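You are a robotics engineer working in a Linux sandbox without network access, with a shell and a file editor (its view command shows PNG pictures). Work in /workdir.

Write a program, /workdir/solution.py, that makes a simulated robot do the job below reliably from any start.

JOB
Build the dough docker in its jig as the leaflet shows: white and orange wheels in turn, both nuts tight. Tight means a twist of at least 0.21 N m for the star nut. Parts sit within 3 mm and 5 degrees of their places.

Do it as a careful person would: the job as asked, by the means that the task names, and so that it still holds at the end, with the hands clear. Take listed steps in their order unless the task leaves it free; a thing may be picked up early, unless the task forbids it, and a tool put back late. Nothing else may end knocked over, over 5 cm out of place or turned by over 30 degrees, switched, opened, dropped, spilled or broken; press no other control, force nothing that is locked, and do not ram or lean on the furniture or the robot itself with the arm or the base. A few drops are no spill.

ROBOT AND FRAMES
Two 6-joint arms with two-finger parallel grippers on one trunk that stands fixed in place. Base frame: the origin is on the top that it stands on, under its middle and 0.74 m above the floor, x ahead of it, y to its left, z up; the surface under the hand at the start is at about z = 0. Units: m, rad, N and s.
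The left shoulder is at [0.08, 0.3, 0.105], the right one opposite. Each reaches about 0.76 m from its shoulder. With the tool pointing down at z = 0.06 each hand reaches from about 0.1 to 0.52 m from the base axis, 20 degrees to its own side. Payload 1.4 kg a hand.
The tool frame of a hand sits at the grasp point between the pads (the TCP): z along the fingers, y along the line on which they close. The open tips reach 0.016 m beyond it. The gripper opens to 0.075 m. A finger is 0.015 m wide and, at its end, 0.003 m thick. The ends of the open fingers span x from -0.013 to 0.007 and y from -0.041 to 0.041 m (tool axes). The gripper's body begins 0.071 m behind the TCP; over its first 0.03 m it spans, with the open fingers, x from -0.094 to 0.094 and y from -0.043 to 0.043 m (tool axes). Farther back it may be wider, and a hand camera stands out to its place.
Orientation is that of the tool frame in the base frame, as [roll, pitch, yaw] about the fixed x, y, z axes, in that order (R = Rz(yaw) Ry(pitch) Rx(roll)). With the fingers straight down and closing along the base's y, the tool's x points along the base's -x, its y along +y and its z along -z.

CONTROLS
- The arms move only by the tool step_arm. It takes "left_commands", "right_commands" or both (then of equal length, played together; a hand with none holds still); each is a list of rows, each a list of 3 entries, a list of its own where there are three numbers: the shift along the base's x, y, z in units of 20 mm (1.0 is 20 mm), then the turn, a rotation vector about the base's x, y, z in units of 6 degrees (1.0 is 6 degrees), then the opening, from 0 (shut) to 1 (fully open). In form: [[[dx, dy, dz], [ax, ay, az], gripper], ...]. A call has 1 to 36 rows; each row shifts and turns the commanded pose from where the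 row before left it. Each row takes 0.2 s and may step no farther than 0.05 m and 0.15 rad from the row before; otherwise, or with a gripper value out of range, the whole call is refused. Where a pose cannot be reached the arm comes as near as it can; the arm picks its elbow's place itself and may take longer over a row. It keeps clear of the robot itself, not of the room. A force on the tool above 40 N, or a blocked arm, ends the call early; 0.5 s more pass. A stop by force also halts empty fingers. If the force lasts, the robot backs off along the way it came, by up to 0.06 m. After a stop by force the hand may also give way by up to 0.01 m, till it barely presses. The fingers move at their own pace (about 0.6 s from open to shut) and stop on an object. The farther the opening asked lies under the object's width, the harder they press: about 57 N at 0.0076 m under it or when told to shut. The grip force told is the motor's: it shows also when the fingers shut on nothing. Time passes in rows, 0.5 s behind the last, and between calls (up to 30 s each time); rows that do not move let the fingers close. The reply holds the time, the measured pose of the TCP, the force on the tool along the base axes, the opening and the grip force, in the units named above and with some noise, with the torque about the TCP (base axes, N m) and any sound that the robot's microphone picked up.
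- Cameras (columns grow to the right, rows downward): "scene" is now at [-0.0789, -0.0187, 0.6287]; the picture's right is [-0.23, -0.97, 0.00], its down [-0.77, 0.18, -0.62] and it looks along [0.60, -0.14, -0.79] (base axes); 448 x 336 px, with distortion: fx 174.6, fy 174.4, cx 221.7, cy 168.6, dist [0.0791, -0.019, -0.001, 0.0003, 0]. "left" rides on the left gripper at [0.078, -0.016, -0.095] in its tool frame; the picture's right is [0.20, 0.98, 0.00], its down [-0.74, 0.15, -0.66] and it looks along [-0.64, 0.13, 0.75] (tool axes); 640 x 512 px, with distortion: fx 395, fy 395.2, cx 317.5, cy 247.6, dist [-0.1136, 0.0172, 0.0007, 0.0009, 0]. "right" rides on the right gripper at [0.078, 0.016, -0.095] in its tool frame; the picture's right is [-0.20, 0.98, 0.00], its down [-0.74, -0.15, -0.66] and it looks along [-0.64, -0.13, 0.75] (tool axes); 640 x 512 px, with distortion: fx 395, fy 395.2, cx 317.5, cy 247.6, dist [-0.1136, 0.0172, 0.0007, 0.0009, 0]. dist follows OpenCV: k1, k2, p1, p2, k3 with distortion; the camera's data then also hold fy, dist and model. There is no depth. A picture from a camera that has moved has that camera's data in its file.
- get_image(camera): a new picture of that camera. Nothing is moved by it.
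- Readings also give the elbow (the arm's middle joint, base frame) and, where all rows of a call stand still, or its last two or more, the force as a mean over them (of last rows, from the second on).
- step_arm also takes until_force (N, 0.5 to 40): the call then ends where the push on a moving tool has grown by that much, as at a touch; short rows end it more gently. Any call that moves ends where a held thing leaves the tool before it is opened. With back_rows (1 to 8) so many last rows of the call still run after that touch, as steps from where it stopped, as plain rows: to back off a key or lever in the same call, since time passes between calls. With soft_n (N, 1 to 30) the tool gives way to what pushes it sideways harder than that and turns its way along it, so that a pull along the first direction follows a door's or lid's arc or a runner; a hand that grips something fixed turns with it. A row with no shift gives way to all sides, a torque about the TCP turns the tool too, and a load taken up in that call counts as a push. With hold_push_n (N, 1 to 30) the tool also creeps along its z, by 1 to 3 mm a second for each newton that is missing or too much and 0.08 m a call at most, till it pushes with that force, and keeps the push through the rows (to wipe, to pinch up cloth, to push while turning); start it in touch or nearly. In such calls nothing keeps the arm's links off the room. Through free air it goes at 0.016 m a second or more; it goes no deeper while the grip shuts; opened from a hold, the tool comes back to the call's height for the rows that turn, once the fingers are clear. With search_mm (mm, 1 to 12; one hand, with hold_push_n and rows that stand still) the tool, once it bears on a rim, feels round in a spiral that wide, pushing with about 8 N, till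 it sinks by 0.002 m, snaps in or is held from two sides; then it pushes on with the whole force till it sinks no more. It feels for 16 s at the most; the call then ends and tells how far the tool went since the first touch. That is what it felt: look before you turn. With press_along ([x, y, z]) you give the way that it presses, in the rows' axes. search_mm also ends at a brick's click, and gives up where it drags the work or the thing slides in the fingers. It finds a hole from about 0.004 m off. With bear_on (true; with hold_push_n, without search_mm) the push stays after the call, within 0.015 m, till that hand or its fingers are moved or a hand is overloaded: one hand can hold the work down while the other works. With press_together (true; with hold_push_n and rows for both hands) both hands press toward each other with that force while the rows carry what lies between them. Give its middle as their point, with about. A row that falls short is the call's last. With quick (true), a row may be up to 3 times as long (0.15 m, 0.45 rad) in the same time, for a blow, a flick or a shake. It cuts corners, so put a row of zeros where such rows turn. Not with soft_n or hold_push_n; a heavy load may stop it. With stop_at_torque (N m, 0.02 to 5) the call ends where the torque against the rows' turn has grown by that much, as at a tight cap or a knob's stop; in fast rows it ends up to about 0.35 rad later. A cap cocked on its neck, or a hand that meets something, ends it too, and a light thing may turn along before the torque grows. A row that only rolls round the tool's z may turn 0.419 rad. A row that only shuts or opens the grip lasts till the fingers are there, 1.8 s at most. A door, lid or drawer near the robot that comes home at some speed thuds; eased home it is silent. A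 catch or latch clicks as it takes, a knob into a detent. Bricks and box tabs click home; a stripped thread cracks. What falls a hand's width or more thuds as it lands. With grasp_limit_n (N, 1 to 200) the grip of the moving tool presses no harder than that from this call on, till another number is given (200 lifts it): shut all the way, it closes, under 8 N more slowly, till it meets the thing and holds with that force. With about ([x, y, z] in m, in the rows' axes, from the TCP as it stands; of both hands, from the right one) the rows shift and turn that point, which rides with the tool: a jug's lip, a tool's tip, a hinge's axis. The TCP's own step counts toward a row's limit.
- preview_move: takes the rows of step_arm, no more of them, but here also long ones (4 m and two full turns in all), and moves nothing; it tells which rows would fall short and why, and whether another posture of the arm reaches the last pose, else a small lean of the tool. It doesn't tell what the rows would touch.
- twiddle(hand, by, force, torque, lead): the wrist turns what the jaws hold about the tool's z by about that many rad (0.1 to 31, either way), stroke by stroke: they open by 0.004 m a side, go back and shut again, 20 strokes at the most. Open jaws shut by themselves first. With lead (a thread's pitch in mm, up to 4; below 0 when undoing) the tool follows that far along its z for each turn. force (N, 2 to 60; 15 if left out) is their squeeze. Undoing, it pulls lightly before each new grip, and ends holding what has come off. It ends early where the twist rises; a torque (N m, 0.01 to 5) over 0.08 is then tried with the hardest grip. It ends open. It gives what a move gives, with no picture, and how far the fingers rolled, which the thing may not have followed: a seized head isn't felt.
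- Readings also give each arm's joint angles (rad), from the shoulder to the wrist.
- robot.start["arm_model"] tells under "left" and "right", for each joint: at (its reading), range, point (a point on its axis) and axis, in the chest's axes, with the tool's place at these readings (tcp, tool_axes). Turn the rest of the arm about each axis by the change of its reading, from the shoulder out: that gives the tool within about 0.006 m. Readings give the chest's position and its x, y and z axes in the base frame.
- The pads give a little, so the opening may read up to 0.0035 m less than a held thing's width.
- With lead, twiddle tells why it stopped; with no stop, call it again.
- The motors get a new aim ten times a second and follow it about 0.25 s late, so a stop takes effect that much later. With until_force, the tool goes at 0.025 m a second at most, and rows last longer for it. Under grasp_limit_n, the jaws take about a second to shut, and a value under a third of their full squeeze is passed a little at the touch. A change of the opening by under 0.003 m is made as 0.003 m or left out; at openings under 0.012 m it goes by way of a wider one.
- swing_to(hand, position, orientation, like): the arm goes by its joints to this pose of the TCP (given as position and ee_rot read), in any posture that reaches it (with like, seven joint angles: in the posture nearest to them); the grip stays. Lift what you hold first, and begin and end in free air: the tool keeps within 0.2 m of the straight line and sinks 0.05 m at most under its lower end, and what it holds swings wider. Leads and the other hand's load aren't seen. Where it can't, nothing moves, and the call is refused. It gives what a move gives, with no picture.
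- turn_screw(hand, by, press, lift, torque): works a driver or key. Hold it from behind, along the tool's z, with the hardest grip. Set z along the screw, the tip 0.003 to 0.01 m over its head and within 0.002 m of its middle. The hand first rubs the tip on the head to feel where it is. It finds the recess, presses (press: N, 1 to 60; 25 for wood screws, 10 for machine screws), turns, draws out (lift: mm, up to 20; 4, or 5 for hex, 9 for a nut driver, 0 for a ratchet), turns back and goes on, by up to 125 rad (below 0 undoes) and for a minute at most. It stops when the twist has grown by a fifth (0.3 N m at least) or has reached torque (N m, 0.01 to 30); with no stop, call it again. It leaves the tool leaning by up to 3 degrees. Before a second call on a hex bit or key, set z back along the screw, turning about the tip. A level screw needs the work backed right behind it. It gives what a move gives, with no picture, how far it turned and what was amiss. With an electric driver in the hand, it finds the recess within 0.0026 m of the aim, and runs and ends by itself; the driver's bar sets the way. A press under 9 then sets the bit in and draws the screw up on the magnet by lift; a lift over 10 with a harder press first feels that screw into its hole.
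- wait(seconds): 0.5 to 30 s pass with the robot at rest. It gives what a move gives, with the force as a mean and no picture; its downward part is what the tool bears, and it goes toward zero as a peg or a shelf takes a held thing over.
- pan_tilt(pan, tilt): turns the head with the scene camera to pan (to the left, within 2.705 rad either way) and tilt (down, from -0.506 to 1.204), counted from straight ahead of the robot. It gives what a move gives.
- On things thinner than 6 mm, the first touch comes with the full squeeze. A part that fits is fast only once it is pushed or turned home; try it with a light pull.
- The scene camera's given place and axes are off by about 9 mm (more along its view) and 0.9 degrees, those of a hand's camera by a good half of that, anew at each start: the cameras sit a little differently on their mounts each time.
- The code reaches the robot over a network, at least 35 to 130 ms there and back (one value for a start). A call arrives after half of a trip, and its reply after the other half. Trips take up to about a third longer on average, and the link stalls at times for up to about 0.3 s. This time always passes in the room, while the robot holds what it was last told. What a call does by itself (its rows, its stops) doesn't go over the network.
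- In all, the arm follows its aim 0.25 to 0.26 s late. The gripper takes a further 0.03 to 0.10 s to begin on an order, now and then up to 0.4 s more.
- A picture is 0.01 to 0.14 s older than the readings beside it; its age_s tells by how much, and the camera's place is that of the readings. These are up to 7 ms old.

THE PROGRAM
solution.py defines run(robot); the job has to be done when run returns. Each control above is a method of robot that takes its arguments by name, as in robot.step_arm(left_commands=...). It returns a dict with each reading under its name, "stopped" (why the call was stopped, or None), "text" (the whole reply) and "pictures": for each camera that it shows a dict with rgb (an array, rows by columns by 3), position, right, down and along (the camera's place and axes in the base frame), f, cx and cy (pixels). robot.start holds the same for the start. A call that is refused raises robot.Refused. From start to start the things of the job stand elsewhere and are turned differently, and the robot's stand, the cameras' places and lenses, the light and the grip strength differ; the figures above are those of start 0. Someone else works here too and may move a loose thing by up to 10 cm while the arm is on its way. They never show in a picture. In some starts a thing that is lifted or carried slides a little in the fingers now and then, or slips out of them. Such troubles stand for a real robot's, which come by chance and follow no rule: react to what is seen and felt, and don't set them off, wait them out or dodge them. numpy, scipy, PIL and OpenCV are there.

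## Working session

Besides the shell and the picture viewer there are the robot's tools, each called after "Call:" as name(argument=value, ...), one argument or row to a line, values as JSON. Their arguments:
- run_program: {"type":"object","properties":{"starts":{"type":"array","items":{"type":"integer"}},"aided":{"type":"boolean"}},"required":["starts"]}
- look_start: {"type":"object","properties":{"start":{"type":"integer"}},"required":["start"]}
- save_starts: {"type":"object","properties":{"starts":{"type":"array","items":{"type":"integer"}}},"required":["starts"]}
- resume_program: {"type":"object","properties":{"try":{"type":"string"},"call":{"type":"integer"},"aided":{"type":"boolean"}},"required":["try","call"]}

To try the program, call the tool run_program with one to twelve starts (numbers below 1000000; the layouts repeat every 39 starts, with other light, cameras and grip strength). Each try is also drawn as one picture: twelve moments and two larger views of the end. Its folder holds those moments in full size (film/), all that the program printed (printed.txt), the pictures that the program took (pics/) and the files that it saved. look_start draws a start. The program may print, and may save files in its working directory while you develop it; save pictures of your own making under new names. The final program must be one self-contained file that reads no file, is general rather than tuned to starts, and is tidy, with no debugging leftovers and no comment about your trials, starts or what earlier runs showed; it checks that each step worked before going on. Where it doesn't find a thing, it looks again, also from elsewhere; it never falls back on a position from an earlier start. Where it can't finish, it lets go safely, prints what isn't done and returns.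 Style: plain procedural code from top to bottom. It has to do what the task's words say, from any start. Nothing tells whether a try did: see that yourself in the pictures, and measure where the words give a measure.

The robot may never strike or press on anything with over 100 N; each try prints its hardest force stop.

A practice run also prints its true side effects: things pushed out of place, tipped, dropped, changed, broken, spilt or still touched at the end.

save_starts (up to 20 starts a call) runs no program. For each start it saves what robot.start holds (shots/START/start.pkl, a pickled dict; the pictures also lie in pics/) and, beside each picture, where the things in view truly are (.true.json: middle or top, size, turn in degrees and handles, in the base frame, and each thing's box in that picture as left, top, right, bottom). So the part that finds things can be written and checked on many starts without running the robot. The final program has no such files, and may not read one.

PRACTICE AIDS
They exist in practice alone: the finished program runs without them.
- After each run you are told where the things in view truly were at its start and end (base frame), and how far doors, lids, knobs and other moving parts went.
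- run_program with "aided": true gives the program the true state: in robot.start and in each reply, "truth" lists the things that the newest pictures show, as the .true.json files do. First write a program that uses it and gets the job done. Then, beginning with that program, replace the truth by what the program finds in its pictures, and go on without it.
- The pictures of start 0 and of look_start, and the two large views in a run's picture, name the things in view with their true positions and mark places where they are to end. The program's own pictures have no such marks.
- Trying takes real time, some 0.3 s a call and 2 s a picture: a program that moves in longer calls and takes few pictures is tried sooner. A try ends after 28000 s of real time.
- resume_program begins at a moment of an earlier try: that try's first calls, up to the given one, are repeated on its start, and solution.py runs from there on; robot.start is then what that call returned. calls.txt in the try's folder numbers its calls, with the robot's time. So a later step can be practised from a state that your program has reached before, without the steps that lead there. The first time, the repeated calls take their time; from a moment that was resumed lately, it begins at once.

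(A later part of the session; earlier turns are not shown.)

Call:
run_program(
  starts=[57,69,63,60,70,71,72,73,75,78,88,96],
  aided=true,
)

```text
start 57: the program ran to its end; ended at 2239 s after 1090 calls; force stops 0; side effects: none; picture: runs/029_start57/film.png
truly, at the start (base frame, m): long bolt middle [0.165, -0.106, 0.083], turned -95.0 degrees; side arm middle [0.516, -0.265, 0.004], turned -114.0 degrees; long bolt middle [0.21, -0.109, 0.083], turned -95.0 degrees; pin wheel middle [0.24, 0.086, 0.011], turned 127.0 degrees; pin wheel middle [0.17, 0.297, 0.011], turned -168.0 degrees; pin wheel middle [0.389, 0.232, 0.011], turned 150.0 degrees; pin wheel middle [0.476, 0.176, 0.011], turned -5.0 degrees; pin wheel middle [0.295, 0.227, 0.011], turned 39.0 degrees; star nut middle [0.317, -0.19, 0.008], turned 92.0 degrees; star nut middle [0.147, 0.055, 0.008], turned 126.0 degrees; hopper middle [0.39, -0.415, 0.023], turned -90.0 degrees; burr housing middle [0.27, -0.4, 0.019], turned -90.0 degrees; bridge middle [0.48, -0.485, 0.005], turned -90.0 degrees; thumb nut middle [0.38, -0.52, 0.007], turned -90.0 degrees; flour bin middle [0.276, -0.505, 0.023], turned -90.0 degrees; bolt rack middle [0.225, -0.11, 0.035], turned -95.0 degrees
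truly, at the end (base frame, m): long bolt middle [0.37, 0.03, 0.085], turned -90.0 degrees; side arm middle [0.516, -0.265, 0.004], turned -114.0 degrees; long bolt middle [0.244, -0.003, 0.015], turned 128.0 degrees; side arm middle [0.446, -0.053, 0.004], turned -166.0 degrees; pin wheel middle [0.24, 0.086, 0.011], turned 127.0 degrees; pin wheel middle [0.17, 0.297, 0.011], turned -168.0 degrees; pin wheel middle [0.389, 0.232, 0.011], turned 150.0 degrees; pin wheel middle [0.476, 0.176, 0.011], turned -5.0 degrees; pin wheel middle [0.295, 0.227, 0.011], turned 39.0 degrees; docker handle middle [0.322, -0.118, 0.078], turned -95.0 degrees; star nut middle [0.317, -0.19, 0.008], turned 92.0 degrees; star nut middle [0.147, 0.055, 0.008], turned 126.0 degrees; burr housing middle [0.27, -0.4, 0.019], turned -90.0 degrees; flour bin middle [0.276, -0.505, 0.023], turned -90.0 degrees; hopper middle [0.39, -0.415, 0.023], turned -90.0 degrees; thumb nut middle [0.38, -0.52, 0.007], turned -90.0 degrees
left 12
calls 1090 sim 2239 real 2121 cpu 301 MB 343

start 69: the program ran to its end; ended at 1805 s after 893 calls; force stops 0; side effects: none; picture: runs/029_start69/film.png
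truly, at the start (base frame, m): long bolt middle [0.222, -0.161, 0.083], turned -101.0 degrees; side arm middle [0.342, -0.309, 0.004], turned 11.0 degrees; long bolt middle [0.266, -0.169, 0.083], turned -101.0 degrees; side arm middle [0.279, -0.081, 0.004], turned 12.0 degrees; pin wheel middle [0.316, 0.242, 0.011], turned -73.0 degrees; pin wheel middle [0.311, 0.321, 0.011], turned -180.0 degrees; pin wheel middle [0.424, 0.172, 0.011], turned -76.0 degrees; pin wheel middle [0.527, 0.299, 0.011], turned 105.0 degrees; pin wheel middle [0.163, 0.071, 0.011], turned 1.0 degrees; docker handle middle [0.376, -0.191, 0.078], turned -101.0 degrees; star nut middle [0.414, -0.132, 0.008], turned -4.0 degrees; star nut middle [0.404, -0.071, 0.008], turned -161.0 degrees; hopper middle [0.39, -0.415, 0.023], turned -90.0 degrees; burr housing middle [0.27, -0.4, 0.019], turned -90.0 degrees; bolt rack middle [0.281, -0.172, 0.035], turned -101.0 degrees; bridge middle [0.48, -0.485, 0.005], turned -90.0 degrees
truly, at the end (base frame, m): long bolt middle [0.315, 0.03, 0.085], turned -90.0 degrees; side arm middle [0.343, 0.03, 0.141], turned 2.0 degrees; side arm middle [0.342, 0.03, 0.022], turned 0.0 degrees; pin wheel middle [0.315, 0.029, 0.081], turned -71.0 degrees; pin wheel middle [0.315, 0.029, 0.059], turned 37.0 degrees; pin wheel middle [0.314, 0.03, 0.037], turned -145.0 degrees; pin wheel middle [0.315, 0.029, 0.103], turned 37.0 degrees; pin wheel middle [0.315, 0.029, 0.125], turned 73.0 degrees; docker handle middle [0.425, 0.031, 0.082], turned -90.0 degrees; star nut middle [0.315, 0.03, 0.162], turned 0.0 degrees; star nut middle [0.37, 0.03, 0.161], turned -179.0 degrees; burr housing middle [0.27, -0.4, 0.019], turned -90.0 degrees; flour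 bin middle [0.276, -0.505, 0.023], turned -90.0 degrees; hopper middle [0.39, -0.415, 0.023], turned -90.0 degrees; thumb nut middle [0.38, -0.52, 0.007], turned -90.0 degrees; bolt rack middle [0.281, -0.172, 0.035], turned -101.0 degrees
left 0
calls 893 sim 1805 real 2100 cpu 163 MB 907

start 63: the program ran to its end; ended at 2072 s after 1037 calls; force stops 0; side effects: none; picture: runs/029_start63/film.png
truly, at the start (base frame, m): long bolt middle [0.274, -0.164, 0.083], turned -85.0 degrees; side arm middle [0.329, -0.306, 0.004], turned 24.0 degrees; long bolt middle [0.319, -0.16, 0.083], turned -85.0 degrees; side arm middle [0.475, -0.125, 0.004], turned 48.0 degrees; pin wheel middle [0.24, 0.128, 0.011], turned 80.0 degrees; pin wheel middle [0.078, 0.102, 0.011], turned 5.0 degrees; pin wheel middle [0.38, 0.267, 0.011], turned 29.0 degrees; pin wheel middle [0.428, 0.138, 0.011], turned -60.0 degrees; pin wheel middle [0.164, 0.132, 0.011], turned -89.0 degrees; docker handle middle [0.431, -0.152, 0.078], turned -86.0 degrees; star nut middle [0.066, -0.137, 0.008], turned -84.0 degrees; star nut middle [0.202, -0.014, 0.008], turned 25.0 degrees; hopper middle [0.39, -0.415, 0.023], turned -90.0 degrees; bolt rack middle [0.334, -0.159, 0.035], turned -85.0 degrees; burr housing middle [0.27, -0.4, 0.019], turned -90.0 degrees; bridge middle [0.48, -0.485, 0.005], turned -90.0 degrees
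truly, at the end (base frame, m): long bolt middle [0.315, 0.03, 0.085], turned -89.0 degrees; side arm middle [0.343, 0.03, 0.022], turned 0.0 degrees; long bolt middle [0.37, 0.03, 0.085], turned -90.0 degrees; side arm middle [0.342, 0.03, 0.141], turned 1.0 degrees; pin wheel middle [0.315, 0.03, 0.037], turned 110.0 degrees; pin wheel middle [0.315, 0.03, 0.103], turned -108.0 degrees; pin wheel middle [0.315, 0.03, 0.081], turned -37.0 degrees; pin wheel middle [0.315, 0.03, 0.059], turned -139.0 degrees; pin wheel middle [0.315, 0.03, 0.125], turned 0.0 degrees; docker handle middle [0.425, 0.031, 0.082], turned -90.0 degrees; star nut middle [0.315, 0.03, 0.162], turned 120.0 degrees; star nut middle [0.37, 0.03, 0.161], turned 60.0 degrees; burr housing middle [0.27, -0.4, 0.019], turned -90.0 degrees; flour bin middle [0.276, -0.505, 0.023], turned -90.0 degrees; hopper middle [0.39, -0.415, 0.023], turned -90.0 degrees; thumb nut middle [0.38, -0.52, 0.007], turned -90.0 degrees
left 0
calls 1037 sim 2072 real 2124 cpu 163 MB 860

start 60: the program ran to its end; ended at 1507 s after 735 calls; force stops 0; side effects: none; picture: runs/029_start60/film.png
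truly, at the start (base frame, m): long bolt middle [0.363, -0.226, 0.083], turned -90.0 degrees; side arm middle [0.472, -0.093, 0.004], turned -23.0 degrees; long bolt middle [0.408, -0.226, 0.083], turned -90.0 degrees; side arm middle [0.186, -0.146, 0.004], turned 38.0 degrees; pin wheel middle [0.261, 0.144, 0.011], turned 169.0 degrees; pin wheel middle [0.158, -0.056, 0.011], turned -169.0 degrees; pin wheel middle [0.356, 0.298, 0.011], turned -37.0 degrees; pin wheel middle [0.333, -0.11, 0.011], turned -101.0 degrees; pin wheel middle [0.362, 0.202, 0.011], turned -30.0 degrees; docker handle middle [0.52, -0.226, 0.078], turned -90.0 degrees; star nut middle [0.22, -0.258, 0.008], turned -126.0 degrees; star nut middle [0.491, 0.007, 0.008], turned -104.0 degrees; bolt rack middle [0.423, -0.226, 0.035], turned -90.0 degrees; hopper middle [0.39, -0.415, 0.023], turned -90.0 degrees; burr housing middle [0.27, -0.4, 0.019], turned -90.0 degrees; bridge middle [0.48, -0.485, 0.005], turned -90.0 degrees
truly, at the end (base frame, m): long bolt middle [0.306, -0.266, 0.018], turned -36.0 degrees; side arm middle [0.472, -0.093, 0.004], turned -23.0 degrees; long bolt middle [0.37, 0.03, 0.085], turned -90.0 degrees; side arm middle [0.186, -0.146, 0.004], turned 38.0 degrees; pin wheel middle [0.261, 0.144, 0.011], turned 169.0 degrees; pin wheel middle [0.158, -0.056, 0.011], turned -169.0 degrees; pin wheel middle [0.356, 0.298, 0.011], turned -37.0 degrees; pin wheel middle [0.38, -0.128, 0.011], turned -102.0 degrees; pin wheel middle [0.362, 0.202, 0.011], turned -30.0 degrees; docker handle middle [0.52, -0.226, 0.078], turned -90.0 degrees; star nut middle [0.22, -0.258, 0.008], turned -126.0 degrees; star nut middle [0.283, -0.18, 0.008], turned -122.0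 degrees; burr housing middle [0.27, -0.4, 0.019], turned -90.0 degrees; flour bin middle [0.276, -0.505, 0.023], turned -90.0 degrees; hopper middle [0.39, -0.415, 0.023], turned -90.0 degrees; thumb nut middle [0.38, -0.52, 0.007], turned -90.0 degrees
left 12
calls 735 sim 1507 real 1439 cpu 160 MB 529

start 70: the program ran to its end; ended at 1831 s after 829 calls; force stops 0; side effects: none; picture: runs/029_start70/film.png
truly, at the start (base frame, m): long bolt middle [0.206, -0.163, 0.083], turned -105.0 degrees; side arm middle [0.37, -0.284, 0.004], turned 167.0 degrees; long bolt middle [0.249, -0.175, 0.083], turned -105.0 degrees; side arm middle [0.468, -0.082, 0.004], turned -101.0 degrees; pin wheel middle [0.263, 0.18, 0.011], turned 65.0 degrees; pin wheel middle [0.2, 0.093, 0.011], turned -89.0 degrees; pin wheel middle [0.477, 0.292, 0.011], turned -52.0 degrees; pin wheel middle [0.177, 0.013, 0.011], turned -3.0 degrees; pin wheel middle [0.289, 0.302, 0.011], turned 71.0 degrees; docker handle middle [0.358, -0.203, 0.078], turned -105.0 degrees; star nut middle [0.331, -0.088, 0.008], turned -97.0 degrees; star nut middle [0.347, 0.219, 0.008], turned -88.0 degrees; hopper middle [0.39, -0.415, 0.023], turned -90.0 degrees; burr housing middle [0.27, -0.4, 0.019], turned -90.0 degrees; bolt rack middle [0.264, -0.178, 0.035], turned -105.0 degrees; bridge middle [0.48, -0.485, 0.005], turned -90.0 degrees
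truly, at the end (base frame, m): long bolt middle [0.37, 0.03, 0.085], turned -90.0 degrees; side arm middle [0.342, 0.031, 0.022], turned -180.0 degrees; long bolt middle [0.315, 0.03, 0.085], turned -91.0 degrees; side arm middle [0.343, 0.03, 0.141], turned -178.0 degrees; pin wheel middle [0.315, 0.03, 0.081], turned -36.0 degrees; pin wheel middle [0.315, 0.03, 0.103], turned -143.0 degrees; pin wheel middle [0.315, 0.03, 0.037], turned -109.0 degrees; pin wheel middle [0.315, 0.03, 0.059], turned 3.0 degrees; pin wheel middle [0.315, 0.029, 0.125], turned -36.0 degrees; docker handle middle [0.425, 0.031, 0.082], turned -90.0 degrees; star nut middle [0.315, 0.03, 0.161], turned -120.0 degrees; star nut middle [0.37, 0.03, 0.162], turned -60.0 degrees; burr housing middle [0.27, -0.4, 0.019], turned -90.0 degrees; flour bin middle [0.276, -0.505, 0.023], turned -90.0 degrees; hopper middle [0.39, -0.415, 0.023], turned -90.0 degrees; thumb nut middle [0.38, -0.52, 0.007], turned -90.0 degrees
left 0
calls 829 sim 1831 real 1842 cpu 163 MB 859

start 71: the program ran to its end; ended at 1154 s after 550 calls; force stops 0; side effects: none; picture: runs/029_start71/film.png
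truly, at the start (base frame, m): long bolt middle [0.311, 0.048, 0.083], turned -85.0 degrees; side arm middle [0.227, 0.268, 0.004], turned 104.0 degrees; long bolt middle [0.355, 0.052, 0.083], turned -85.0 degrees; side arm middle [0.197, 0.096, 0.004], turned 6.0 degrees; pin wheel middle [0.192, 0.362, 0.011], turned -173.0 degrees; pin wheel middle [0.28, 0.576, 0.011], turned 86.0 degrees; pin wheel middle [0.391, 0.638, 0.011], turned 110.0 degrees; pin wheel middle [0.205, 0.45, 0.011], turned -132.0 degrees; pin wheel middle [0.448, 0.487, 0.011], turned 138.0 degrees; docker handle middle [0.467, 0.062, 0.078], turned -85.0 degrees; star nut middle [0.464, 0.406, 0.008], turned -10.0 degrees; star nut middle [0.355, 0.466, 0.008], turned 14.0 degrees; thumb nut middle [0.38, -0.22, 0.007], turned -90.0 degrees; bridge middle [0.48, -0.185, 0.005], turned -90.0 degrees; flour bin middle [0.276, -0.205, 0.023], turned -90.0 degrees; hopper middle [0.39, -0.115, 0.023], turned -90.0 degrees
truly, at the end (base frame, m): long bolt middle [0.37, 0.33, 0.085], turned 0.0 degrees; side arm middle [0.342, 0.33, 0.022], turned 179.0 degrees; long bolt middle [0.315, 0.33, 0.085], turned 0.0 degrees; side arm middle [0.342, 0.33, 0.141], turned -1.0 degrees; pin wheel middle [0.314, 0.33, 0.125], turned -108.0 degrees; pin wheel middle [0.314, 0.33, 0.059], turned -1.0 degrees; pin wheel middle [0.314, 0.33, 0.081], turned 71.0 degrees; pin wheel middle [0.314, 0.33, 0.103], turned 142.0 degrees; pin wheel middle [0.315, 0.33, 0.037], turned 144.0 degrees; docker handle middle [0.426, 0.33, 0.082], turned -90.0 degrees; star nut middle [0.315, 0.33, 0.161], turned 2.0 degrees; star nut middle [0.37, 0.33, 0.162], turned 61.0 degrees; ring burr middle [0.318, -0.56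, 0.012], turned -90.0 degrees; spindle middle [0.415, -0.622, 0.081], turned -90.0 degrees; flour bin middle [0.276, -0.205, 0.023], turned -90.0 degrees; thumb nut middle [0.38, -0.22, 0.007], turned -90.0 degrees
left 0
calls 550 sim 1154 real 1340 cpu 118 MB 857

start 72: the program ran to its end; ended at 1530 s after 744 calls; force stops 0; side effects: none; picture: runs/029_start72/film.png
truly, at the start (base frame, m): long bolt middle [0.281, 0.175, 0.083], turned -104.0 degrees; side arm middle [0.294, 0.305, 0.004], turned -108.0 degrees; long bolt middle [0.324, 0.164, 0.083], turned -104.0 degrees; side arm middle [0.466, 0.287, 0.004], turned -98.0 degrees; pin wheel middle [0.202, 0.431, 0.011], turned -28.0 degrees; pin wheel middle [0.302, 0.571, 0.011], turned 35.0 degrees; pin wheel middle [0.139, 0.531, 0.011], turned 137.0 degrees; pin wheel middle [0.337, 0.695, 0.011], turned -36.0 degrees; pin wheel middle [0.402, 0.575, 0.011], turned -83.0 degrees; docker handle middle [0.433, 0.137, 0.078], turned -104.0 degrees; star nut middle [0.186, 0.211, 0.008], turned 149.0 degrees; star nut middle [0.23, 0.343, 0.008], turned 101.0 degrees; bolt rack middle [0.339, 0.16, 0.035], turned -104.0 degrees; thumb nut middle [0.38, -0.12, 0.007], turned -90.0 degrees; ring burr middle [0.318, -0.46, 0.012], turned -90.0 degrees; grain mill leaflet middle [0.634, -0.25, 0.133], turned -90.0 degrees
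truly, at the end (base frame, m): long bolt middle [0.315, 0.43, 0.085], turned 0.0 degrees; side arm middle [0.343, 0.429, 0.022], turned 180.0 degrees; long bolt middle [0.37, 0.43, 0.085], turned -90.0 degrees; side arm middle [0.342, 0.429, 0.141], turned -179.0 degrees; pin wheel middle [0.314, 0.429, 0.125], turned -71.0 degrees; pin wheel middle [0.315, 0.43, 0.059], turned 37.0 degrees; pin wheel middle [0.315, 0.43, 0.081], turned 73.0 degrees; pin wheel middle [0.314, 0.429, 0.103], turned -71.0 degrees; pin wheel middle [0.315, 0.429, 0.037], turned -74.0 degrees; docker handle middle [0.426, 0.429, 0.082], turned -90.0 degrees; star nut middle [0.315, 0.43, 0.162], turned -59.0 degrees; star nut middle [0.37, 0.43, 0.161], turned -179.0 degrees; spindle middle [0.415, -0.522, 0.081], turned -90.0 degrees; spindle holder middle [0.415, -0.522, 0.015], turned -90.0 degrees; sieve frame middle [0.33, -0.685, 0.02], turned -90.0 degrees; bolt rack middle [0.338, 0.161, 0.035], turned -104.0 degrees
left 0
calls 744 sim 1530 real 1708 cpu 127 MB 909

start 73: the program ran to its end; ended at 1482 s after 784 calls; force stops 0; side effects: none; picture: runs/029_start73/film.png
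truly, at the start (base frame, m): long bolt middle [0.291, -0.214, 0.083], turned -89.0 degrees; side arm middle [0.327, -0.081, 0.004], turned -92.0 degrees; long bolt middle [0.336, -0.213, 0.083], turned -89.0 degrees; side arm middle [0.154, -0.152, 0.004], turned 134.0 degrees; pin wheel middle [0.192, 0.016, 0.011], turned 139.0 degrees; pin wheel middle [0.207, 0.117, 0.011], turned 101.0 degrees; pin wheel middle [0.439, 0.147, 0.011], turned -144.0 degrees; pin wheel middle [0.461, -0.061, 0.011], turned 61.0 degrees; docker handle middle [0.448, -0.21, 0.078], turned -89.0 degrees; star nut middle [0.183, 0.21, 0.008], turned 162.0 degrees; star nut middle [0.223, -0.063, 0.008], turned -142.0 degrees; bolt rack middle [0.351, -0.213, 0.035], turned -89.0 degrees; hopper middle [0.39, -0.415, 0.023], turned -90.0 degrees; burr housing middle [0.27, -0.4, 0.019], turned -90.0 degrees; bridge middle [0.48, -0.485, 0.005], turned -90.0 degrees; thumb nut middle [0.38, -0.52, 0.007], turned -90.0 degrees
truly, at the end (base frame, m): long bolt middle [0.257, -0.215, 0.077], turned -89.0 degrees; side arm middle [0.327, -0.081, 0.004], turned -92.0 degrees; long bolt middle [0.256, -0.196, 0.027], turned -101.0 degrees; side arm middle [0.154, -0.152, 0.004], turned 134.0 degrees; pin wheel middle [0.192, 0.016, 0.011], turned 139.0 degrees; pin wheel middle [0.207, 0.117, 0.011], turned 101.0 degrees; pin wheel middle [0.261, 0.249, 0.011], turned -100.0 degrees; pin wheel middle [0.439, 0.147, 0.011], turned -144.0 degrees; pin wheel middle [0.461, -0.061, 0.011], turned 61.0 degrees; docker handle middle [0.448, -0.21, 0.078], turned -89.0 degrees; star nut middle [0.183, 0.21, 0.008], turned 162.0 degrees; star nut middle [0.223, -0.063, 0.008], turned -142.0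 degrees; burr housing middle [0.27, -0.4, 0.019], turned -90.0 degrees; flour bin middle [0.276, -0.505, 0.023], turned -90.0 degrees; hopper middle [0.39, -0.415, 0.023], turned -90.0 degrees; thumb nut middle [0.38, -0.52, 0.007], turned -90.0 degrees
left 13
calls 784 sim 1482 real 1438 cpu 154 MB 297

start 75: the program ran to its end; ended at 1206 s after 550 calls; force stops 0; side effects: none; picture: runs/029_start75/film.png
truly, at the start (base frame, m): long bolt middle [0.171, 0.081, 0.083], turned -93.0 degrees; side arm middle [0.377, 0.201, 0.004], turned -174.0 degrees; long bolt middle [0.216, 0.079, 0.083], turned -93.0 degrees; side arm middle [0.211, 0.197, 0.004], turned 91.0 degrees; pin wheel middle [0.286, 0.687, 0.011], turned 131.0 degrees; pin wheel middle [0.185, 0.581, 0.011], turned 153.0 degrees; pin wheel middle [0.337, 0.51, 0.011], turned -170.0 degrees; pin wheel middle [0.189, 0.437, 0.011], turned -54.0 degrees; pin wheel middle [0.445, 0.519, 0.011], turned 73.0 degrees; docker handle middle [0.328, 0.074, 0.078], turned -93.0 degrees; star nut middle [0.467, 0.031, 0.008], turned 5.0 degrees; star nut middle [0.275, 0.177, 0.008], turned -159.0 degrees; thumb nut middle [0.38, -0.22, 0.007], turned -90.0 degrees; bridge middle [0.48, -0.185, 0.005], turned -90.0 degrees; flour bin middle [0.276, -0.205, 0.023], turned -90.0 degrees; hopper middle [0.39, -0.115, 0.023], turned -90.0 degrees
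truly, at the end (base frame, m): long bolt middle [0.37, 0.33, 0.085], turned 0.0 degrees; side arm middle [0.343, 0.33, 0.022], turned -180.0 degrees; long bolt middle [0.315, 0.33, 0.085], turned -91.0 degrees; side arm middle [0.342, 0.33, 0.141], turned -180.0 degrees; pin wheel middle [0.314, 0.33, 0.125], turned 72.0 degrees; pin wheel middle [0.315, 0.33, 0.059], turned 73.0 degrees; pin wheel middle [0.315, 0.33, 0.037], turned 144.0 degrees; pin wheel middle [0.314, 0.33, 0.103], turned -144.0 degrees; pin wheel middle [0.315, 0.33, 0.081], turned 35.0 degrees; docker handle middle [0.425, 0.33, 0.082], turned -90.0 degrees; star nut middle [0.315, 0.33, 0.161], turned 0.0 degrees; star nut middle [0.37, 0.33, 0.162], turned -117.0 degrees; ring burr middle [0.318, -0.56, 0.012], turned -90.0 degrees; flour bin middle [0.276, -0.205, 0.023], turned -90.0 degrees; spindle middle [0.415, -0.622, 0.081], turned -90.0 degrees; thumb nut middle [0.38, -0.22, 0.007], turned -90.0 degrees
left 0
calls 550 sim 1206 real 1388 cpu 117 MB 996

start 78: the program ran to its end; ended at 1600 s after 716 calls; force stops 0; side effects: none; picture: runs/029_start78/film.png
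truly, at the start (base frame, m): long bolt middle [0.287, -0.371, 0.083], turned -80.0 degrees; side arm middle [0.336, -0.178, 0.004], turned -81.0 degrees; long bolt middle [0.331, -0.363, 0.083], turned -80.0 degrees; side arm middle [0.277, -0.198, 0.004], turned 106.0 degrees; pin wheel middle [0.202, 0.065, 0.011], turned 21.0 degrees; pin wheel middle [0.401, 0.057, 0.011], turned -79.0 degrees; pin wheel middle [0.421, 0.217, 0.011], turned -129.0 degrees; pin wheel middle [0.312, 0.189, 0.011], turned 168.0 degrees; docker handle middle [0.441, -0.342, 0.078], turned -80.0 degrees; star nut middle [0.204, -0.242, 0.008], turned -34.0 degrees; star nut middle [0.497, -0.263, 0.008], turned 146.0 degrees; bolt rack middle [0.346, -0.36, 0.035], turned -80.0 degrees; dough docker leaflet middle [0.588, 0.04, 0.133], turned -91.0 degrees; hopper middle [0.39, -0.515, 0.023], turned -90.0 degrees; burr housing middle [0.27, -0.5, 0.019], turned -90.0 degrees; bridge middle [0.48, -0.585, 0.005], turned -90.0 degrees
truly, at the end (base frame, m): long bolt middle [0.315, -0.07, 0.085], turned 0.0 degrees; side arm middle [0.342, -0.07, 0.141], turned -179.0 degrees; long bolt middle [0.37, -0.07, 0.085], turned 0.0 degrees; side arm middle [0.342, -0.07, 0.022], turned 0.0 degrees; pin wheel middle [0.314, -0.07, 0.037], turned -2.0 degrees; pin wheel middle [0.315, -0.07, 0.059], turned 148.0 degrees; pin wheel middle [0.314, -0.07, 0.081], turned -72.0 degrees; pin wheel middle [0.314, -0.071, 0.103], turned 144.0 degrees; pin wheel middle [0.314, -0.07, 0.125], turned 144.0 degrees; docker handle middle [0.426, -0.07, 0.082], turned -90.0 degrees; star nut middle [0.315, -0.07, 0.162], turned 60.0 degrees; star nut middle [0.37, -0.07, 0.161], turned 180.0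 degrees; burr housing middle [0.27, -0.5, 0.019], turned -90.0 degrees; bolt rack middle [0.346, -0.36, 0.035], turned -80.0 degrees; hopper middle [0.39, -0.515, 0.023], turned -90.0 degrees; flour bin middle [0.276, -0.605, 0.023], turned -90.0 degrees
left 0
calls 716 sim 1600 real 1689 cpu 145 MB 868

start 88: the program ran to its end; ended at 1478 s after 690 calls; force stops 0; side effects: none; picture: runs/029_start88/film.png
truly, at the start (base frame, m): long bolt middle [0.312, -0.332, 0.083], turned -99.0 degrees; side arm middle [0.389, -0.211, 0.004], turned 46.0 degrees; long bolt middle [0.356, -0.339, 0.083], turned -99.0 degrees; side arm middle [0.22, -0.394, 0.004], turned -56.0 degrees; pin wheel middle [0.241, -0.161, 0.011], turned 46.0 degrees; pin wheel middle [0.227, -0.054, 0.011], turned -55.0 degrees; pin wheel middle [0.317, 0.196, 0.011], turned 161.0 degrees; pin wheel middle [0.42, 0.048, 0.011], turned 132.0 degrees; pin wheel middle [0.154, 0.108, 0.011], turned -142.0 degrees; docker handle middle [0.467, -0.357, 0.078], turned -99.0 degrees; star nut middle [0.312, 0.075, 0.008], turned 97.0 degrees; star nut middle [0.465, -0.19, 0.008], turned -122.0 degrees; bolt rack middle [0.371, -0.342, 0.035], turned -99.0 degrees; dough docker leaflet middle [0.634, -0.07, 0.133], turned -90.0 degrees; hopper middle [0.39, -0.515, 0.023], turned -90.0 degrees; burr housing middle [0.27, -0.5, 0.019], turned -90.0 degrees
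truly, at the end (base frame, m): long bolt middle [0.315, -0.07, 0.085], turned -91.0 degrees; side arm middle [0.342, -0.07, 0.141], turned 1.0 degrees; long bolt middle [0.37, -0.07, 0.085], turned -90.0 degrees; side arm middle [0.342, -0.07, 0.022], turned -1.0 degrees; pin wheel middle [0.314, -0.071, 0.081], turned 0.0 degrees; pin wheel middle [0.314, -0.07, 0.059], turned 3.0 degrees; pin wheel middle [0.314, -0.07, 0.125], turned 73.0 degrees; pin wheel middle [0.314, -0.07, 0.103], turned 145.0 degrees; pin wheel middle [0.314, -0.07, 0.037], turned -174.0 degrees; docker handle middle [0.425, -0.07, 0.082], turned -91.0 degrees; star nut middle [0.37, -0.07, 0.161], turned 120.0 degrees; star nut middle [0.315, -0.07, 0.162], turned -119.0 degrees; burr housing middle [0.27, -0.5, 0.019], turned -90.0 degrees; bolt rack middle [0.371, -0.342, 0.035], turned -99.0 degrees; hopper middle [0.39, -0.515, 0.023], turned -90.0 degrees; flour bin middle [0.276, -0.605, 0.023], turned -90.0 degrees
left 0
calls 690 sim 1478 real 1775 cpu 128 MB 768

start 96: the program ran to its end; ended at 2491 s after 1013 calls; force stops 0; side effects: none; picture: runs/029_start96/film.png
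truly, at the start (base frame, m): long bolt middle [0.165, -0.106, 0.083], turned -95.0 degrees; side arm middle [0.516, -0.265, 0.004], turned -114.0 degrees; long bolt middle [0.21, -0.109, 0.083], turned -95.0 degrees; side arm middle [0.446, -0.053, 0.004], turned -166.0 degrees; pin wheel middle [0.24, 0.086, 0.011], turned 127.0 degrees; pin wheel middle [0.17, 0.297, 0.011], turned -168.0 degrees; pin wheel middle [0.389, 0.232, 0.011], turned 150.0 degrees; pin wheel middle [0.476, 0.176, 0.011], turned -5.0 degrees; pin wheel middle [0.295, 0.227, 0.011], turned 39.0 degrees; docker handle middle [0.322, -0.118, 0.078], turned -95.0 degrees; star nut middle [0.147, 0.055, 0.008], turned 126.0 degrees; hopper middle [0.39, -0.415, 0.023], turned -90.0 degrees; burr housing middle [0.27, -0.4, 0.019], turned -90.0 degrees; bridge middle [0.48, -0.485, 0.005], turned -90.0 degrees; thumb nut middle [0.38, -0.52, 0.007], turned -90.0 degrees; bolt rack middle [0.225, -0.11, 0.035], turned -95.0 degrees
truly, at the end (base frame, m): long bolt middle [0.37, 0.03, 0.085], turned -90.0 degrees; side arm middle [0.516, -0.265, 0.004], turned -114.0 degrees; long bolt middle [0.315, 0.03, 0.085], turned -90.0 degrees; side arm middle [0.343, 0.03, 0.022], turned 179.0 degrees; pin wheel middle [0.24, 0.086, 0.011], turned 127.0 degrees; pin wheel middle [0.17, 0.297, 0.011], turned -168.0 degrees; pin wheel middle [0.315, 0.03, 0.037], turned 108.0 degrees; pin wheel middle [0.315, 0.031, 0.059], turned -73.0 degrees; pin wheel middle [0.315, 0.03, 0.081], turned -36.0 degrees; docker handle middle [0.322, -0.118, 0.078], turned -95.0 degrees; star nut middle [0.317, -0.19, 0.008], turned 92.0 degrees; star nut middle [0.147, 0.055, 0.008], turned 126.0 degrees; burr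 housing middle [0.27, -0.4, 0.019], turned -90.0 degrees; flour bin middle [0.276, -0.505, 0.023], turned -90.0 degrees; hopper middle [0.39, -0.415, 0.023], turned -90.0 degrees; thumb nut middle [0.38, -0.52, 0.007], turned -90.0 degrees
left 7
calls 1013 sim 2490 real 2280 cpu 347 MB 437
```

```bash
cd /workdir && cat dev/lg.sh; W=170 dev/lg.sh 029_start73 | grep -v checkpoint | head -70
```

```text
#!/bin/bash
# lg.sh run [from to]: compact log
cd /workdir; awk -v a=${2:-0} -v b=${3:-99999} '{n=substr($1,2)+0; if(n>=a&&n<=b)print}' runs/$1/log.txt | grep -v -e '\]     ' -e ' off \[' -e checkpoint -e '\] lean' | sed -e 's/np.float..(//g; s/array(//g; s/  */ /g; s/\[ /[/g; s/ \]/]/g; s/\([0-9]\.[0-9][0-9]\)[0-9]*/\1/g; s/ [0-9]*s\]/]/' | cut -c1-${W:-150}
[150] jig [366.38 32.] 0.52 [2. 3. 2. 9. 1. 534. 7. 1. 3. 1. 0. 3. 1. 3. 4. 2. 2. 4. 3. 2. 2. 225. 5. 15. 0. 2. 4. 1. 6. 4. 1. 0.]
[150] STEP bolt None 0 cost 1.1 right (14.0), 16.0))
[154] located bolt (0.82, [-0.02, 0.03, 0.09, -0.23, -1.03, 0.]))
[158] at grip [-0.71 -0.28 0.41 0.03 -0.11 0.05]
[161] wide 0.33 0.94 [-7.41 -0.21 -23.25 -1.94 9.57 2.58]
[161] in hand 0.94 0.94 [-7.41 -0.21 -23.25 -1.94 9.57 2.58]
[163] in hand 0.75 0.75 [-1.11 -0. 0.47 0.05 0.54 0.8]
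[165] corner [0.75 -0.55 -0.36] [0.58 0.38 -0.13 0.32] [33. 33. -1000. 33.]
[167] in hand 0.73 0.73 [0.08 -0.22 -0.95 0.2 -0.16 1.17]
[167] pocket 0.85 [-0. 0.4 0.36 0. 0. 0.]
[171] over [0.97 0.43 11.15] [-0.71 -0.71 0.]
[172] touch [0.63 0.77 9.84] [-2.6 1.3 6.9 -0.12 0.1 -0.07]
[173] pushed 0.8 [-0.76 0.03 10.37] [2.2 3.5 4.3 0. -0.11 -0.02]
[174] pushed 1.4 [-1. -1.12 9.88] [-0.2 -0.3 3.4 0.15 -0.22 0.06]
[175] pushed 2.0 [-1.33 -0.84 9.84] [0.9 2.8 6.6 0.06 -0.17 0.03]
[176] pushed 2.8 [-2.09 -1.18 9.39] [0.9 3.6 7.1 0.14 -0.18 -0.01]
[179] in hand 0.72 0.72 [0.37 -0.07 -1.01 0.32 -0.29 0.53]
[179] pocket 0.84 [0. 0.04 -0.07 0. 0. 0.]
[181] over [3.65 3.8 11.94] [-0.71 -0.71 0.]
[182] touch [2.99 3.67 12.11] [1. 4.2 4.1 -0.1 0.07 -0.08]
[183] pushed 0.8 [0.95 0.86 11.24] [2.3 3.7 3.7 0.08 -0.04 0.07]
[184] pushed 1.4 [-3.02 -2.43 10.17] [2.9 4.9 3.1 0.13 -0.15 0.]
[185] pushed 2.0 [-2.99 -2.75 9.6] [-0.6 0.5 1.5 0.24 -0.03 0.02]
[188] in hand 0.71 0.71 [1.61 0.38 -0.98 0.49 -0.88 0.51]
[188] pocket 0.85 [0.23 -0.13 0.03 0. 0. 0.]
[190] over [2.02 1.57 11.22] [-0.71 -0.71 0.]
[191] touch [2.08 1.76 11.72] [1.5 2.8 3.8 -0.08 0.02 0.03]
[192] pushed 0.8 [-0.5 0.35 10.66] [2.1 3. 3.8 0.02 -0.17 0.]
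[193] pushed 1.4 [-0.76 -1.66 10.48] [3.1 4.3 4. 0.16 -0.13 0.01]
[194] pushed 2.0 [-2.07 -1.12 9.6] [0.6 2.3 4.9 0.09 -0.23 -0.03]
[195] pushed 2.8 [-1.45 -2.95 9.48] [1. 2.7 4.4 0.24 -0.19 0.06]
[198] in hand 0.73 0.73 [2.1 0.39 -0.86 0.55 -1.13 0.63]
[198] pocket 0.84 [-0.16 0.55 -0.22 0. 0. 0.]
[202] over [2.5 1.72 11.97] [-0.71 -0.71 0.]
[203] touch [2.01 1.95 11.55] [0.5 1.9 6.4 -0.03 0.14 0.]
[204] pushed 0.8 [0.66 0.75 11.52] [2.8 3.5 4.2 0.03 -0.1 0.07]
[205] pushed 1.4 [-4.09 -2.26 9.93] [2.9 3.9 2.4 0.19 -0.23 -0.03]
[208] in hand 0.72 0.72 [3.16 0.51 -0.81 0.49 -1.56 1.23]
[208] pocket 0.86 [0.2 -0.13 0.05 0. 0. 0.]
[212] over [5.92 6.78 12.25] [-0.71 -0.71 0.]
[213] touch [5.9 6.58 12.57] [1.7 2.7 3.6 -0.07 0.04 -0.05]
[214] pushed 0.8 [-7.6 -1.83 7.5] [3. 4. 0.3 0.18 -0.22 -0.01]
[217] corner [0.76 -0.56 -0.33] [0.55 0.31 -9. 0.25] [33. 33. -1000. 33.]
[219] in hand 0.71 0.71 [4.19 0.87 0.96 0.55 -1.76 1.34]
[219] pocket 0.83 [0.1 0.28 0.62 0. 0. 0.]
[223] over [3.33 3.02 12.59] [-0.71 -0.71 0.]
[224] touch [2.81 3.14 13.05] [1.4 2.9 5. -0.08 0.02 -0.05]
[225] pushed 0.8 [-2.89 -2.5 11.02] [2.5 4. 2. 0.15 -0.16 -0.04]
[226] pushed 1.4 [-3.12 -2.67 10.21] [-1.6 -1.4 4.4 0.06 -0.03 0.03]
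[229] in hand 0.75 0.75 [5.38 1.15 0.41 0.83 -2.4 1.68]
[229] pocket 0.83 [0.35 -0.37 0.18 0. 0. 0.]
[233] over [2.87 3.44 12.53] [-0.71 -0.71 0.]
[234] touch [2.95 3.35 12.46] [1.7 3.3 3.3 -0.08 0.09 -0.06]
[235] pushed 0.8 [0.55 0.76 11.52] [3.6 2.2 3.3 0.14 -0.13 -0.03]
[236] pushed 1.4 [-3.55 -2.19 10.38] [2.7 3.5 2.3 0.15 -0.21 0.]
[239] in hand 0.74 0.74 [7.44 1.54 0.25 0.88 -3.41 1.4]
[239] pocket 0.83 [0.13 -0.09 0.38 0. 0. 0.]
[242] over [1.09 0.89 11.53] [-0.71 -0.71 0.]
[243] touch [0.54 1.52 10.08] [-1.3 1.3 8.1 -0.21 0.03 -0.02]
[244] pushed 0.8 [-0.5 0.05 10.51] [2.8 4. 4.5 0.05 -0.08 0.04]
[245] pushed 1.4 [-1.93 -1.29 9.86] [-0.6 0.2 2.1 0.13 -0.21 0.07]
[246] pushed 2.0 [-1.8 -1.76 9.3] [1.4 3.1 6.3 0.09 -0.17 0.]
[247] pushed 2.8 [-2.84 -2.71 9.13] [0.9 2.4 6.6 0.19 -0.23 0.03]
[250] in hand 0.73 0.73 [8.58 1.78 0.39 0.94 -3.94 1.76]
[250] pocket 0.86 [0.01 0.03 0.15 0. 0. 0.]
[253] over [2.73 2.58 12.01] [-0.71 -0.71 0.]
[254] touch [2.51 2.61 11.71] [1.4 2.8 3.7 -0.08 0.06 -0.02]
[255] pushed 0.8 [-1.33 -2.03 10.33] [2.3 3. 2.1 0.18 -0.09 0.06]
[256] pushed 1.4 [-1.89 -1.53 10.09] [-0.2 -0.7 5. 0.03 -0.11 0.01]
[257] pushed 2.0 [-2.2 -2. 9.33] [-0.5 -0.5 4.3 0.12 -0.15 0.02]
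```

```bash
cd /workdir && W=170 dev/lg.sh 029_start60 | grep -v checkpoint | sed -n 18,100p
```

```text
[198] touch [0.88 0.47 8.21] [2.3 2.5 1.6 -0.08 0.07 0.]
[199] pushed 0.8 [-1.72 -2.02 5.68] [3.2 4.5 0.4 0.03 -0.11 0.02]
[200] pushed 1.4 [-1.68 -1.8 2.78] [4.2 2.9 0.7 0.08 -0.1 0.]
[201] bolt in [-0.74 -1.13 0.13 0.09 -0.08 -0.06] [-3.4 -3.9 -0.5 -0.02 -0.07 -0.08]
[210] tip 2 0.00 2 [0.59 0.57 -0.87]
[210] STEP bolt None 0 cost 0.9 right (44.0), 16.0))
[214] located bolt (0.62, [0.03, 0.01, -0.13, -0.42, -0.02, 0.]))
[220] at grip [-0.25 -0.84 -0.2 0.41 0.11 -0.09]
[223] in hand 0.80 0.80 [-0.94 0.19 0.19 0.03 0.27 0.22]
[225] corner [0.96 -0. -0.28] [0.58 0.38 -0. 0.3] [30.11 -1.8 -1000. 28.24]
[227] in hand 0.82 0.82 [-0.99 -0.09 0.55 0.06 0.1 0.38]
[227] pocket 0.75 [0.86 0.26 -0.04 0. 0. 0.]
[230] over [2.03 2.52 11.37] [-0.71 -0.71 0.]
[231] touch [0.83 0.58 7.88] [2.7 2.9 1.7 -0.05 0.09 0.05]
[232] pushed 0.8 [-0.58 -0.4 7.56] [3.5 3.6 2.5 0.05 -0.06 0.05]
[233] pushed 1.4 [-0.63 -0.48 7.33] [1.3 1.3 1.7 0.13 -0.09 0.04]
[234] pushed 2.0 [-1.3 -1.3 7.11] [0.7 1.3 2.7 0.17 -0.12 0.05]
[235] pushed 2.8 [-8.07 -7.82 0.06] [1.2 1. 1.2 0.11 -0.12 -0.02]
[236] bolt in [-7.26 -6.86 0.36 -0.93 0.97 0.09] [-3.5 -3.3 -0.3 -0.03 0.02 -0.03]
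[239] wide 0.33 0.80 [4.71 5.61 2.57 4.19 -4.41 0.26]
[239] in hand 0.80 0.80 [4.71 5.61 2.57 4.19 -4.41 0.26]
[239] pocket 0.76 [-0.05 -0.52 -1.16 0. 0. 0.]
[243] over [3.78 2.92 11.37] [-0.71 -0.71 0.]
[244] touch [2.78 2.8 10.41] [-3.2 -2.5 -0.9 0. -0.03 -0.07]
[245] pushed 0.8 [0.6 0.29 10.44] [2.7 2.9 2.7 0. -0.11 0.]
[246] pushed 1.4 [-4.73 -5.06 7.29] [2.7 4.9 1.3 0.12 -0.15 0.01]
[249] in hand 0.78 0.78 [3.09 3.05 0.25 1.5 -1.84 0.29]
[249] pocket 0.76 [0.5 -0.18 -0.71 0. 0. 0.]
[253] over [2.21 2.22 12.41] [-0.71 -0.71 0.]
[254] touch [1.34 2. 9.42] [-1.3 -0.6 5.8 -0.06 0.02 -0.06]
[255] pushed 0.8 [0.29 0.6 10.02] [2. 4.6 2.6 0.02 -0.08 -0.04]
[256] pushed 1.4 [-4.84 -4.58 9.2] [-0.5 1. -0.9 0.14 -0.15 -0.05]
[259] in hand 0.79 0.79 [4.91 4.77 0.34 2.39 -2.88 0.24]
[259] pocket 0.76 [0.87 -0.44 -0.78 0. 0. 0.]
[261] over [2.6 3.14 11.37] [-0.71 -0.71 0.]
[262] touch [2.28 3.08 10.2] [-0.8 -1.4 4.8 -0.07 0. -0.05]
[263] pushed 0.8 [-0.68 0.47 10.1] [2.9 4.1 3.3 0.03 -0.09 -0.04]
[264] pushed 1.4 [-4.38 -4.27 9.11] [1.8 4.8 1.2 0.11 -0.04 0.01]
[267] in hand 0.76 0.76 [6.83 6.7 0.6 3.43 -4.03 0.61]
[267] pocket 0.72 [0.57 -0.41 -0.64 0. 0. 0.]
[271] over [3.7 3.35 11.73] [-0.71 -0.71 0.]
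[272] touch [5.13 5.53 10.31] [-1.6 -1.5 2.7 -0.02 0. -0.05]
[273] pushed 0.8 [2.02 2.96 10.57] [3.6 4.4 3.6 -0.01 -0.07 0.06]
[274] pushed 1.4 [-5.46 -6.64 6.07] [1.9 3. -0.4 0.16 -0.06 0.04]
[275] bolt in [-3.73 -3.2 2.37 -0.52 0.53 -0.03] [-4.2 -4.4 0.4 -0.01 -0.01 -0.09]
[281] look around
[353] found 13
[353] STEP bolt None 1 cost 0.9 right (44.0), 16.0))
[357] located bolt None
[357] look around
[429] found 13
[429] STEP bolt None 2 cost 1.6 right (44.0), 20.0))
[433] located bolt None
[433] look around
[505] found 13
[505] STEP bolt None 3 cost 1.5 right (-0.0), 16.0))
[509] located bolt None
[509] look around
[581] found 13
[581] STEP bolt None 4 cost 1.6 right (-15.0), 20.0))
[585] located bolt None
[585] look around
[657] found 13
[657] STEP bolt None 5 cost 1.6 right (29.0), 20.0))
[661] located bolt None
[661] look around
[733] found 13
[735] Not done: long bolt, blue side arm, white wheel, orange wheel, white wheel, orange wheel, white wheel, blue handle, blue side arm, black nut, black nut, black nut
```

```bash
cd /workdir && for r in runs/028_* runs/029_*; do echo -n "$(basename $r): "; awk '/STEP bolt/{printf " | "} /STEP side/{exit} /\] pocket/{printf "P"} /pushed/{printf "."} /bolt in/{printf "i"} /wide/{printf "w"} /look around/{printf "L"}' $r/log.txt | cut -c1-150; echo; done | grep -v '^$'; cat dev/t75.py
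```

```text
028_start54:  | P..i | wwP..i
028_start56:  | wwP.i | wwP....i
028_start57:  | wwPL | wPiwP.i | L | L | L | L | L
028_start59:  | P....i | wwP....i
028_start61:  | wwP.i | wwP..i
028_start62:  | P..i | wP.i
028_start63: w | P.i | wP..i
028_start64:  | wwP.i | wwP..i
028_start65:  | P....i | wwP.i
028_start66:  | P....P.i | wwP..i
028_start67: w | P...i | wwP..i
028_start69:  | wPPPiwP.iLL | wPPiPPPPPwPwwL | L | L | L
029_start57:  | P..i | P..iP..PL | L | L | L | L | L
029_start60: w | P..i | P....iwP..P..P..P..iL | L | L | L | L | L
029_start63:  | P....iP.i | P...i
029_start69:  | P.i | P..i
029_start70:  | P....P..i | P..i
029_start71:  | P..i | P....P..i
029_start72:  | P.i | P..i
029_start73:  | wP....P...P....P..P.P..P..P....P....P....P..P.P....P.P....L | L | L | L | L | L
029_start75:  | P...i | P..i
029_start78:  | P..i | P...i
029_start88:  | P.i | P.i
029_start96:  | wP....P....P....P..P....P....wP..i | P...iwPi
exec(open('/workdir/dev/ld.py').read())
run=sys.argv[1]; name=sys.argv[2]; calls=list(map(int,sys.argv[3:]))
ck=min(int(f.split('_')[-1][:-4]) for f in glob.glob(f'runs/{run}/ck_*.pkl')); J=pickle.load(open(f'runs/{run}/ck_{ck}.pkl','rb'))[1]['jig']
G=J@pose([-.3735,-min((-.07,.03,.33,.43),key=lambda v:abs(v-J[1,3])),0])
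for c in calls:
    p=pickle.load(open(f'runs/{run}/p/%04d.pkl'%c,'rb')); h=p['hand']; ERRORS[h][:]=p['errors']; pc=p['pic']
    cam=pose(pc['position'],Rotation.from_matrix(np.array([pc['right'],pc['down'],pc['along']]).T).as_matrix()); q=backward(h,cam@inverse(MOUNT[h]),True); tool=forward(h,q+link_errors(h,q,p['slack']))
    print(c,'tool',(tool[:3,3]*1000).round(1))
    for t in p['truth'] or []:
        if t['name']==name: print('   ',{k:v for k,v in t.items() if k in('centre','tilt','yaw','size','top')}, 'in tool',(apply(inverse(tool),apply(G,np.array(t['centre'])))*1000).round(1))
```

```bash
cd /workdir && W=170 dev/lg.sh 029_start57 | grep -v checkpoint | head -60; echo; W=170 dev/lg.sh 029_start96 | grep -n -e STEP -e 'look around' -e '!!' -e inspect -e NO -e 'move aside' | head -60
```

```text
[152] jig [365.75 31.15] 0.16 [7. 2. 2. 14. 7. 10. 16. 8. 8. 4. 1. 1. 5. 1. 4. 0. 4. 1. 4. 3. 2. 1. 2. 5. 3. 2. 4. 7. 4. 3. 2.]
[152] STEP bolt None 0 cost 1.1 right (59.0), 20.0))
[156] located bolt (0.79, [0.08, -0.04, 0.17, 0.23, 0.1 , 0.]))
[160] at grip [0.43 0.06 -0.22 0.11 -0.05 0.01]
[163] in hand 0.86 0.86 [-0.27 -0.9 -0.07 -0.58 0.25 0.15]
[165] corner [-0.24 0.97 0.09] [0.56 0.38 -0.06 0.36] [7.33 26.8 -1000. 33.]
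[167] in hand 0.83 0.83 [-0.14 -1.17 0.13 -0.54 -0.01 0.08]
[167] pocket 0.76 [0.34 -0.76 0.77 0. 0. 0.]
[169] over [1.86 -2.31 11.7] [-0.71 0.71 0.]
[170] touch [1.67 -2.43 9.97] [2. 2.7 0.2 -0.08 0. -0.04]
[171] pushed 0.8 [-3.13 2.03 7.56] [0. -1.6 1.7 -0.1 0.03 -0.01]
[172] pushed 1.4 [-1.82 1.15 4.54] [2.4 2.7 1.6 -0.09 0. 0.01]
[173] bolt in [-0.8 -0.29 -0.02 -0.17 0.09 -0.09] [2.8 3.5 3. -0.03 0.03 -0.02]
[184] tip 2 0.00 2 [0.52 -0.66 -0.42]
[184] STEP bolt None 0 cost 0.7 right (59.0), 16.0))
[188] located bolt (0.89, [0.07, -0.02, 0.08, 0.38, 0.38, 0.]))
[192] at grip [-0.71 -0.03 0.84 -0.03 0.12 0.11]
[195] in hand 0.85 0.85 [0.04 -0.86 0.24 -0.55 0. 0.18]
[197] corner [0.93 0.25 -0.27] [0.59 0.39 0.03 0.32] [24.5 6.66 -1000. 27.87]
[199] in hand 0.88 0.88 [0.3 -1.07 0.28 -0.61 -0.19 0.13]
[199] pocket 0.78 [0.82 -0.32 0.01 0. 0. 0.]
[203] over [2.35 2.73 11.] [-0.71 -0.71 0.]
[204] touch [2.12 1.07 8.35] [2.6 2.4 2.2 -0.03 0.04 0.04]
[205] pushed 0.8 [-0.35 0.41 7.81] [4. 3. 3.3 0.02 -0.05 0.06]
[206] pushed 1.4 [-4.2 -3.41 3.52] [2. 3. 0.3 0.12 -0.15 0.01]
[207] bolt in [-3.21 -2.7 -0.18 -0.27 0.45 -0.04] [-2.8 -3.9 0.5 -0.03 -0.06 -0.06]
[210] in hand 0.85 0.85 [1.88 1.79 0.79 0.92 -0.99 0.71]
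[210] pocket 0.76 [0.27 -0.6 0.02 0. 0. 0.]
[212] over [3.51 4.09 11.21] [-0.71 -0.71 0.]
[213] touch [3.32 3.66 8.33] [-1.6 -1.6 1.4 -0.06 0.06 0.03]
[214] pushed 0.8 [1.02 0.92 8.15] [3.7 2.9 3. 0.06 -0.05 0.05]
[215] pushed 1.4 [-3.46 -3.72 6.87] [3.5 2.5 0.9 0.22 -0.09 0.07]
[218] in hand 0.84 0.84 [3.16 3.98 0.8 2.08 -1.68 1.05]
[218] pocket 0.79 [0.69 -0.51 -0.51 0. 0. 0.]
[222] !! stopped in row 5 (right hand): the held thing left the tool; the commanded pose is now the measured one
[222] !! stopped stopped in row 5 (right hand): the held thing left the tool; the commanded pose is now the measured one
[222] cut short: time_s: 537.7
left_position: [0.23, 0.41, 0.28]
left_ee_rot: [-3.11, 0.72, -2.55]
left_contact_force: [0.2, 0.7, -0.4]
left_moment: [-0.05, -0.02, 0.02]
left_width: 0.07
left_finger_force: 0.1
left_joint angles: [-0.62, -0.52, 0.0, 1.64, 1.29, 1.52, -0.02]
left_elbow: [-0.03, 0.23 ow: [0.12, -0.21, 0.35]
right joints allow a turn about the tool's z of: [2.09, -1.92]
chest position: [-0.00, -0.0, 0.10]
chest axes: [[1.0, 0.0, 0.0], [0.0, 1.0, 0.0], [0.0, 0.0, 1.0]]
stopped in row 5 (right hand): the held thing left the tool; the commanded pose is now the measured one
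[223] over [3.71 4.24 12.29] [-0.71 -0.71 0.]
[224] touch [0.31 0.62 7.34] [0.5 -0.2 1.2 0.06 0. -0.03]
[224] The bolt has slipped out of the fingers.
[224] look around
[368] found 12
[368] STEP bolt None 1 cost inf None None
[368] look around
[512] found 12
[512] STEP bolt None 2 cost inf None None
[512] look around
[656] found 12

2:[152] STEP bolt None 0 cost 1.1 right (59.0), 20.0))
64:[256] STEP bolt None 0 cost 0.8 right (59.0), 16.0))
85:[303] STEP side arm blue 0 cost 11.4 right (-0.0), 24.0))
98:[344] inspect side arm (0.86, [1.78, -0.18, 2.08, 1.95, 0.69, -0.51]))
101:[352] STEP wheel white 0 cost 2.6 left (-0.0), 27.0))
110:[386] inspect wheel (0.97, [-0.54, 0.47, 1.1 , -0.11, -0.06, -36.33]))
113:[393] STEP wheel orange 0 cost 1.3 left (-37.0), 27.0))
122:[425] inspect wheel (0.86, [-0.34, 0.54, 0.33, -0.44, 0.01, -36.52]))
125:[429] STEP wheel white 0 cost 0.7 left (35.0), 27.0))
134:[460] inspect wheel (0.85, [-0.05, 0.59, 1.36, 0.19, -0.36, -71.95]))
137:[464] STEP wheel orange 0 cost 4.5 right (71.0), 34.0))
151:[473] NO ROUTE right [1.37 1.09 -1.04 0.97 0.09 -0.06] [1.38 1.1 -1.06 0.94 0.07 -0.06] take
152:[473] look around
157:[555] STEP wheel orange 1 cost 5.4 right (71.0), 34.0))
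171:[564] NO ROUTE right [1.37 1.1 -1.06 0.99 0.1 -0.06] [1.38 1.1 -1.06 0.94 0.07 -0.06] take
172:[564] look around
177:[646] STEP wheel orange 2 cost 4.6 right (71.0), 34.0))
191:[655] NO ROUTE right [1.37 1.1 -1.05 1. 0.1 -0.06] [1.38 1.1 -1.05 0.94 0.07 -0.06] take
192:[655] look around
197:[737] STEP wheel orange 3 cost 7.3 right (71.0), 34.0))
211:[746] NO ROUTE right [1.37 1.08 -1.03 0.97 0.1 -0.07] [1.38 1.1 -1.06 0.94 0.07 -0.07] take
212:[746] look around
217:[828] STEP wheel orange 4 cost 8.2 right (71.0), 34.0))
231:[837] NO ROUTE right [1.37 1.09 -1.05 0.98 0.09 -0.06] [1.38 1.1 -1.06 0.94 0.07 -0.06] take
232:[837] look around
237:[919] STEP wheel orange 5 cost 6.2 right (71.0), 34.0))
251:[928] NO ROUTE right [1.37 1.08 -1.06 0.99 0.09 -0.05] [1.38 1.1 -1.04 0.93 0.06 -0.06] take
252:[928] look around
```

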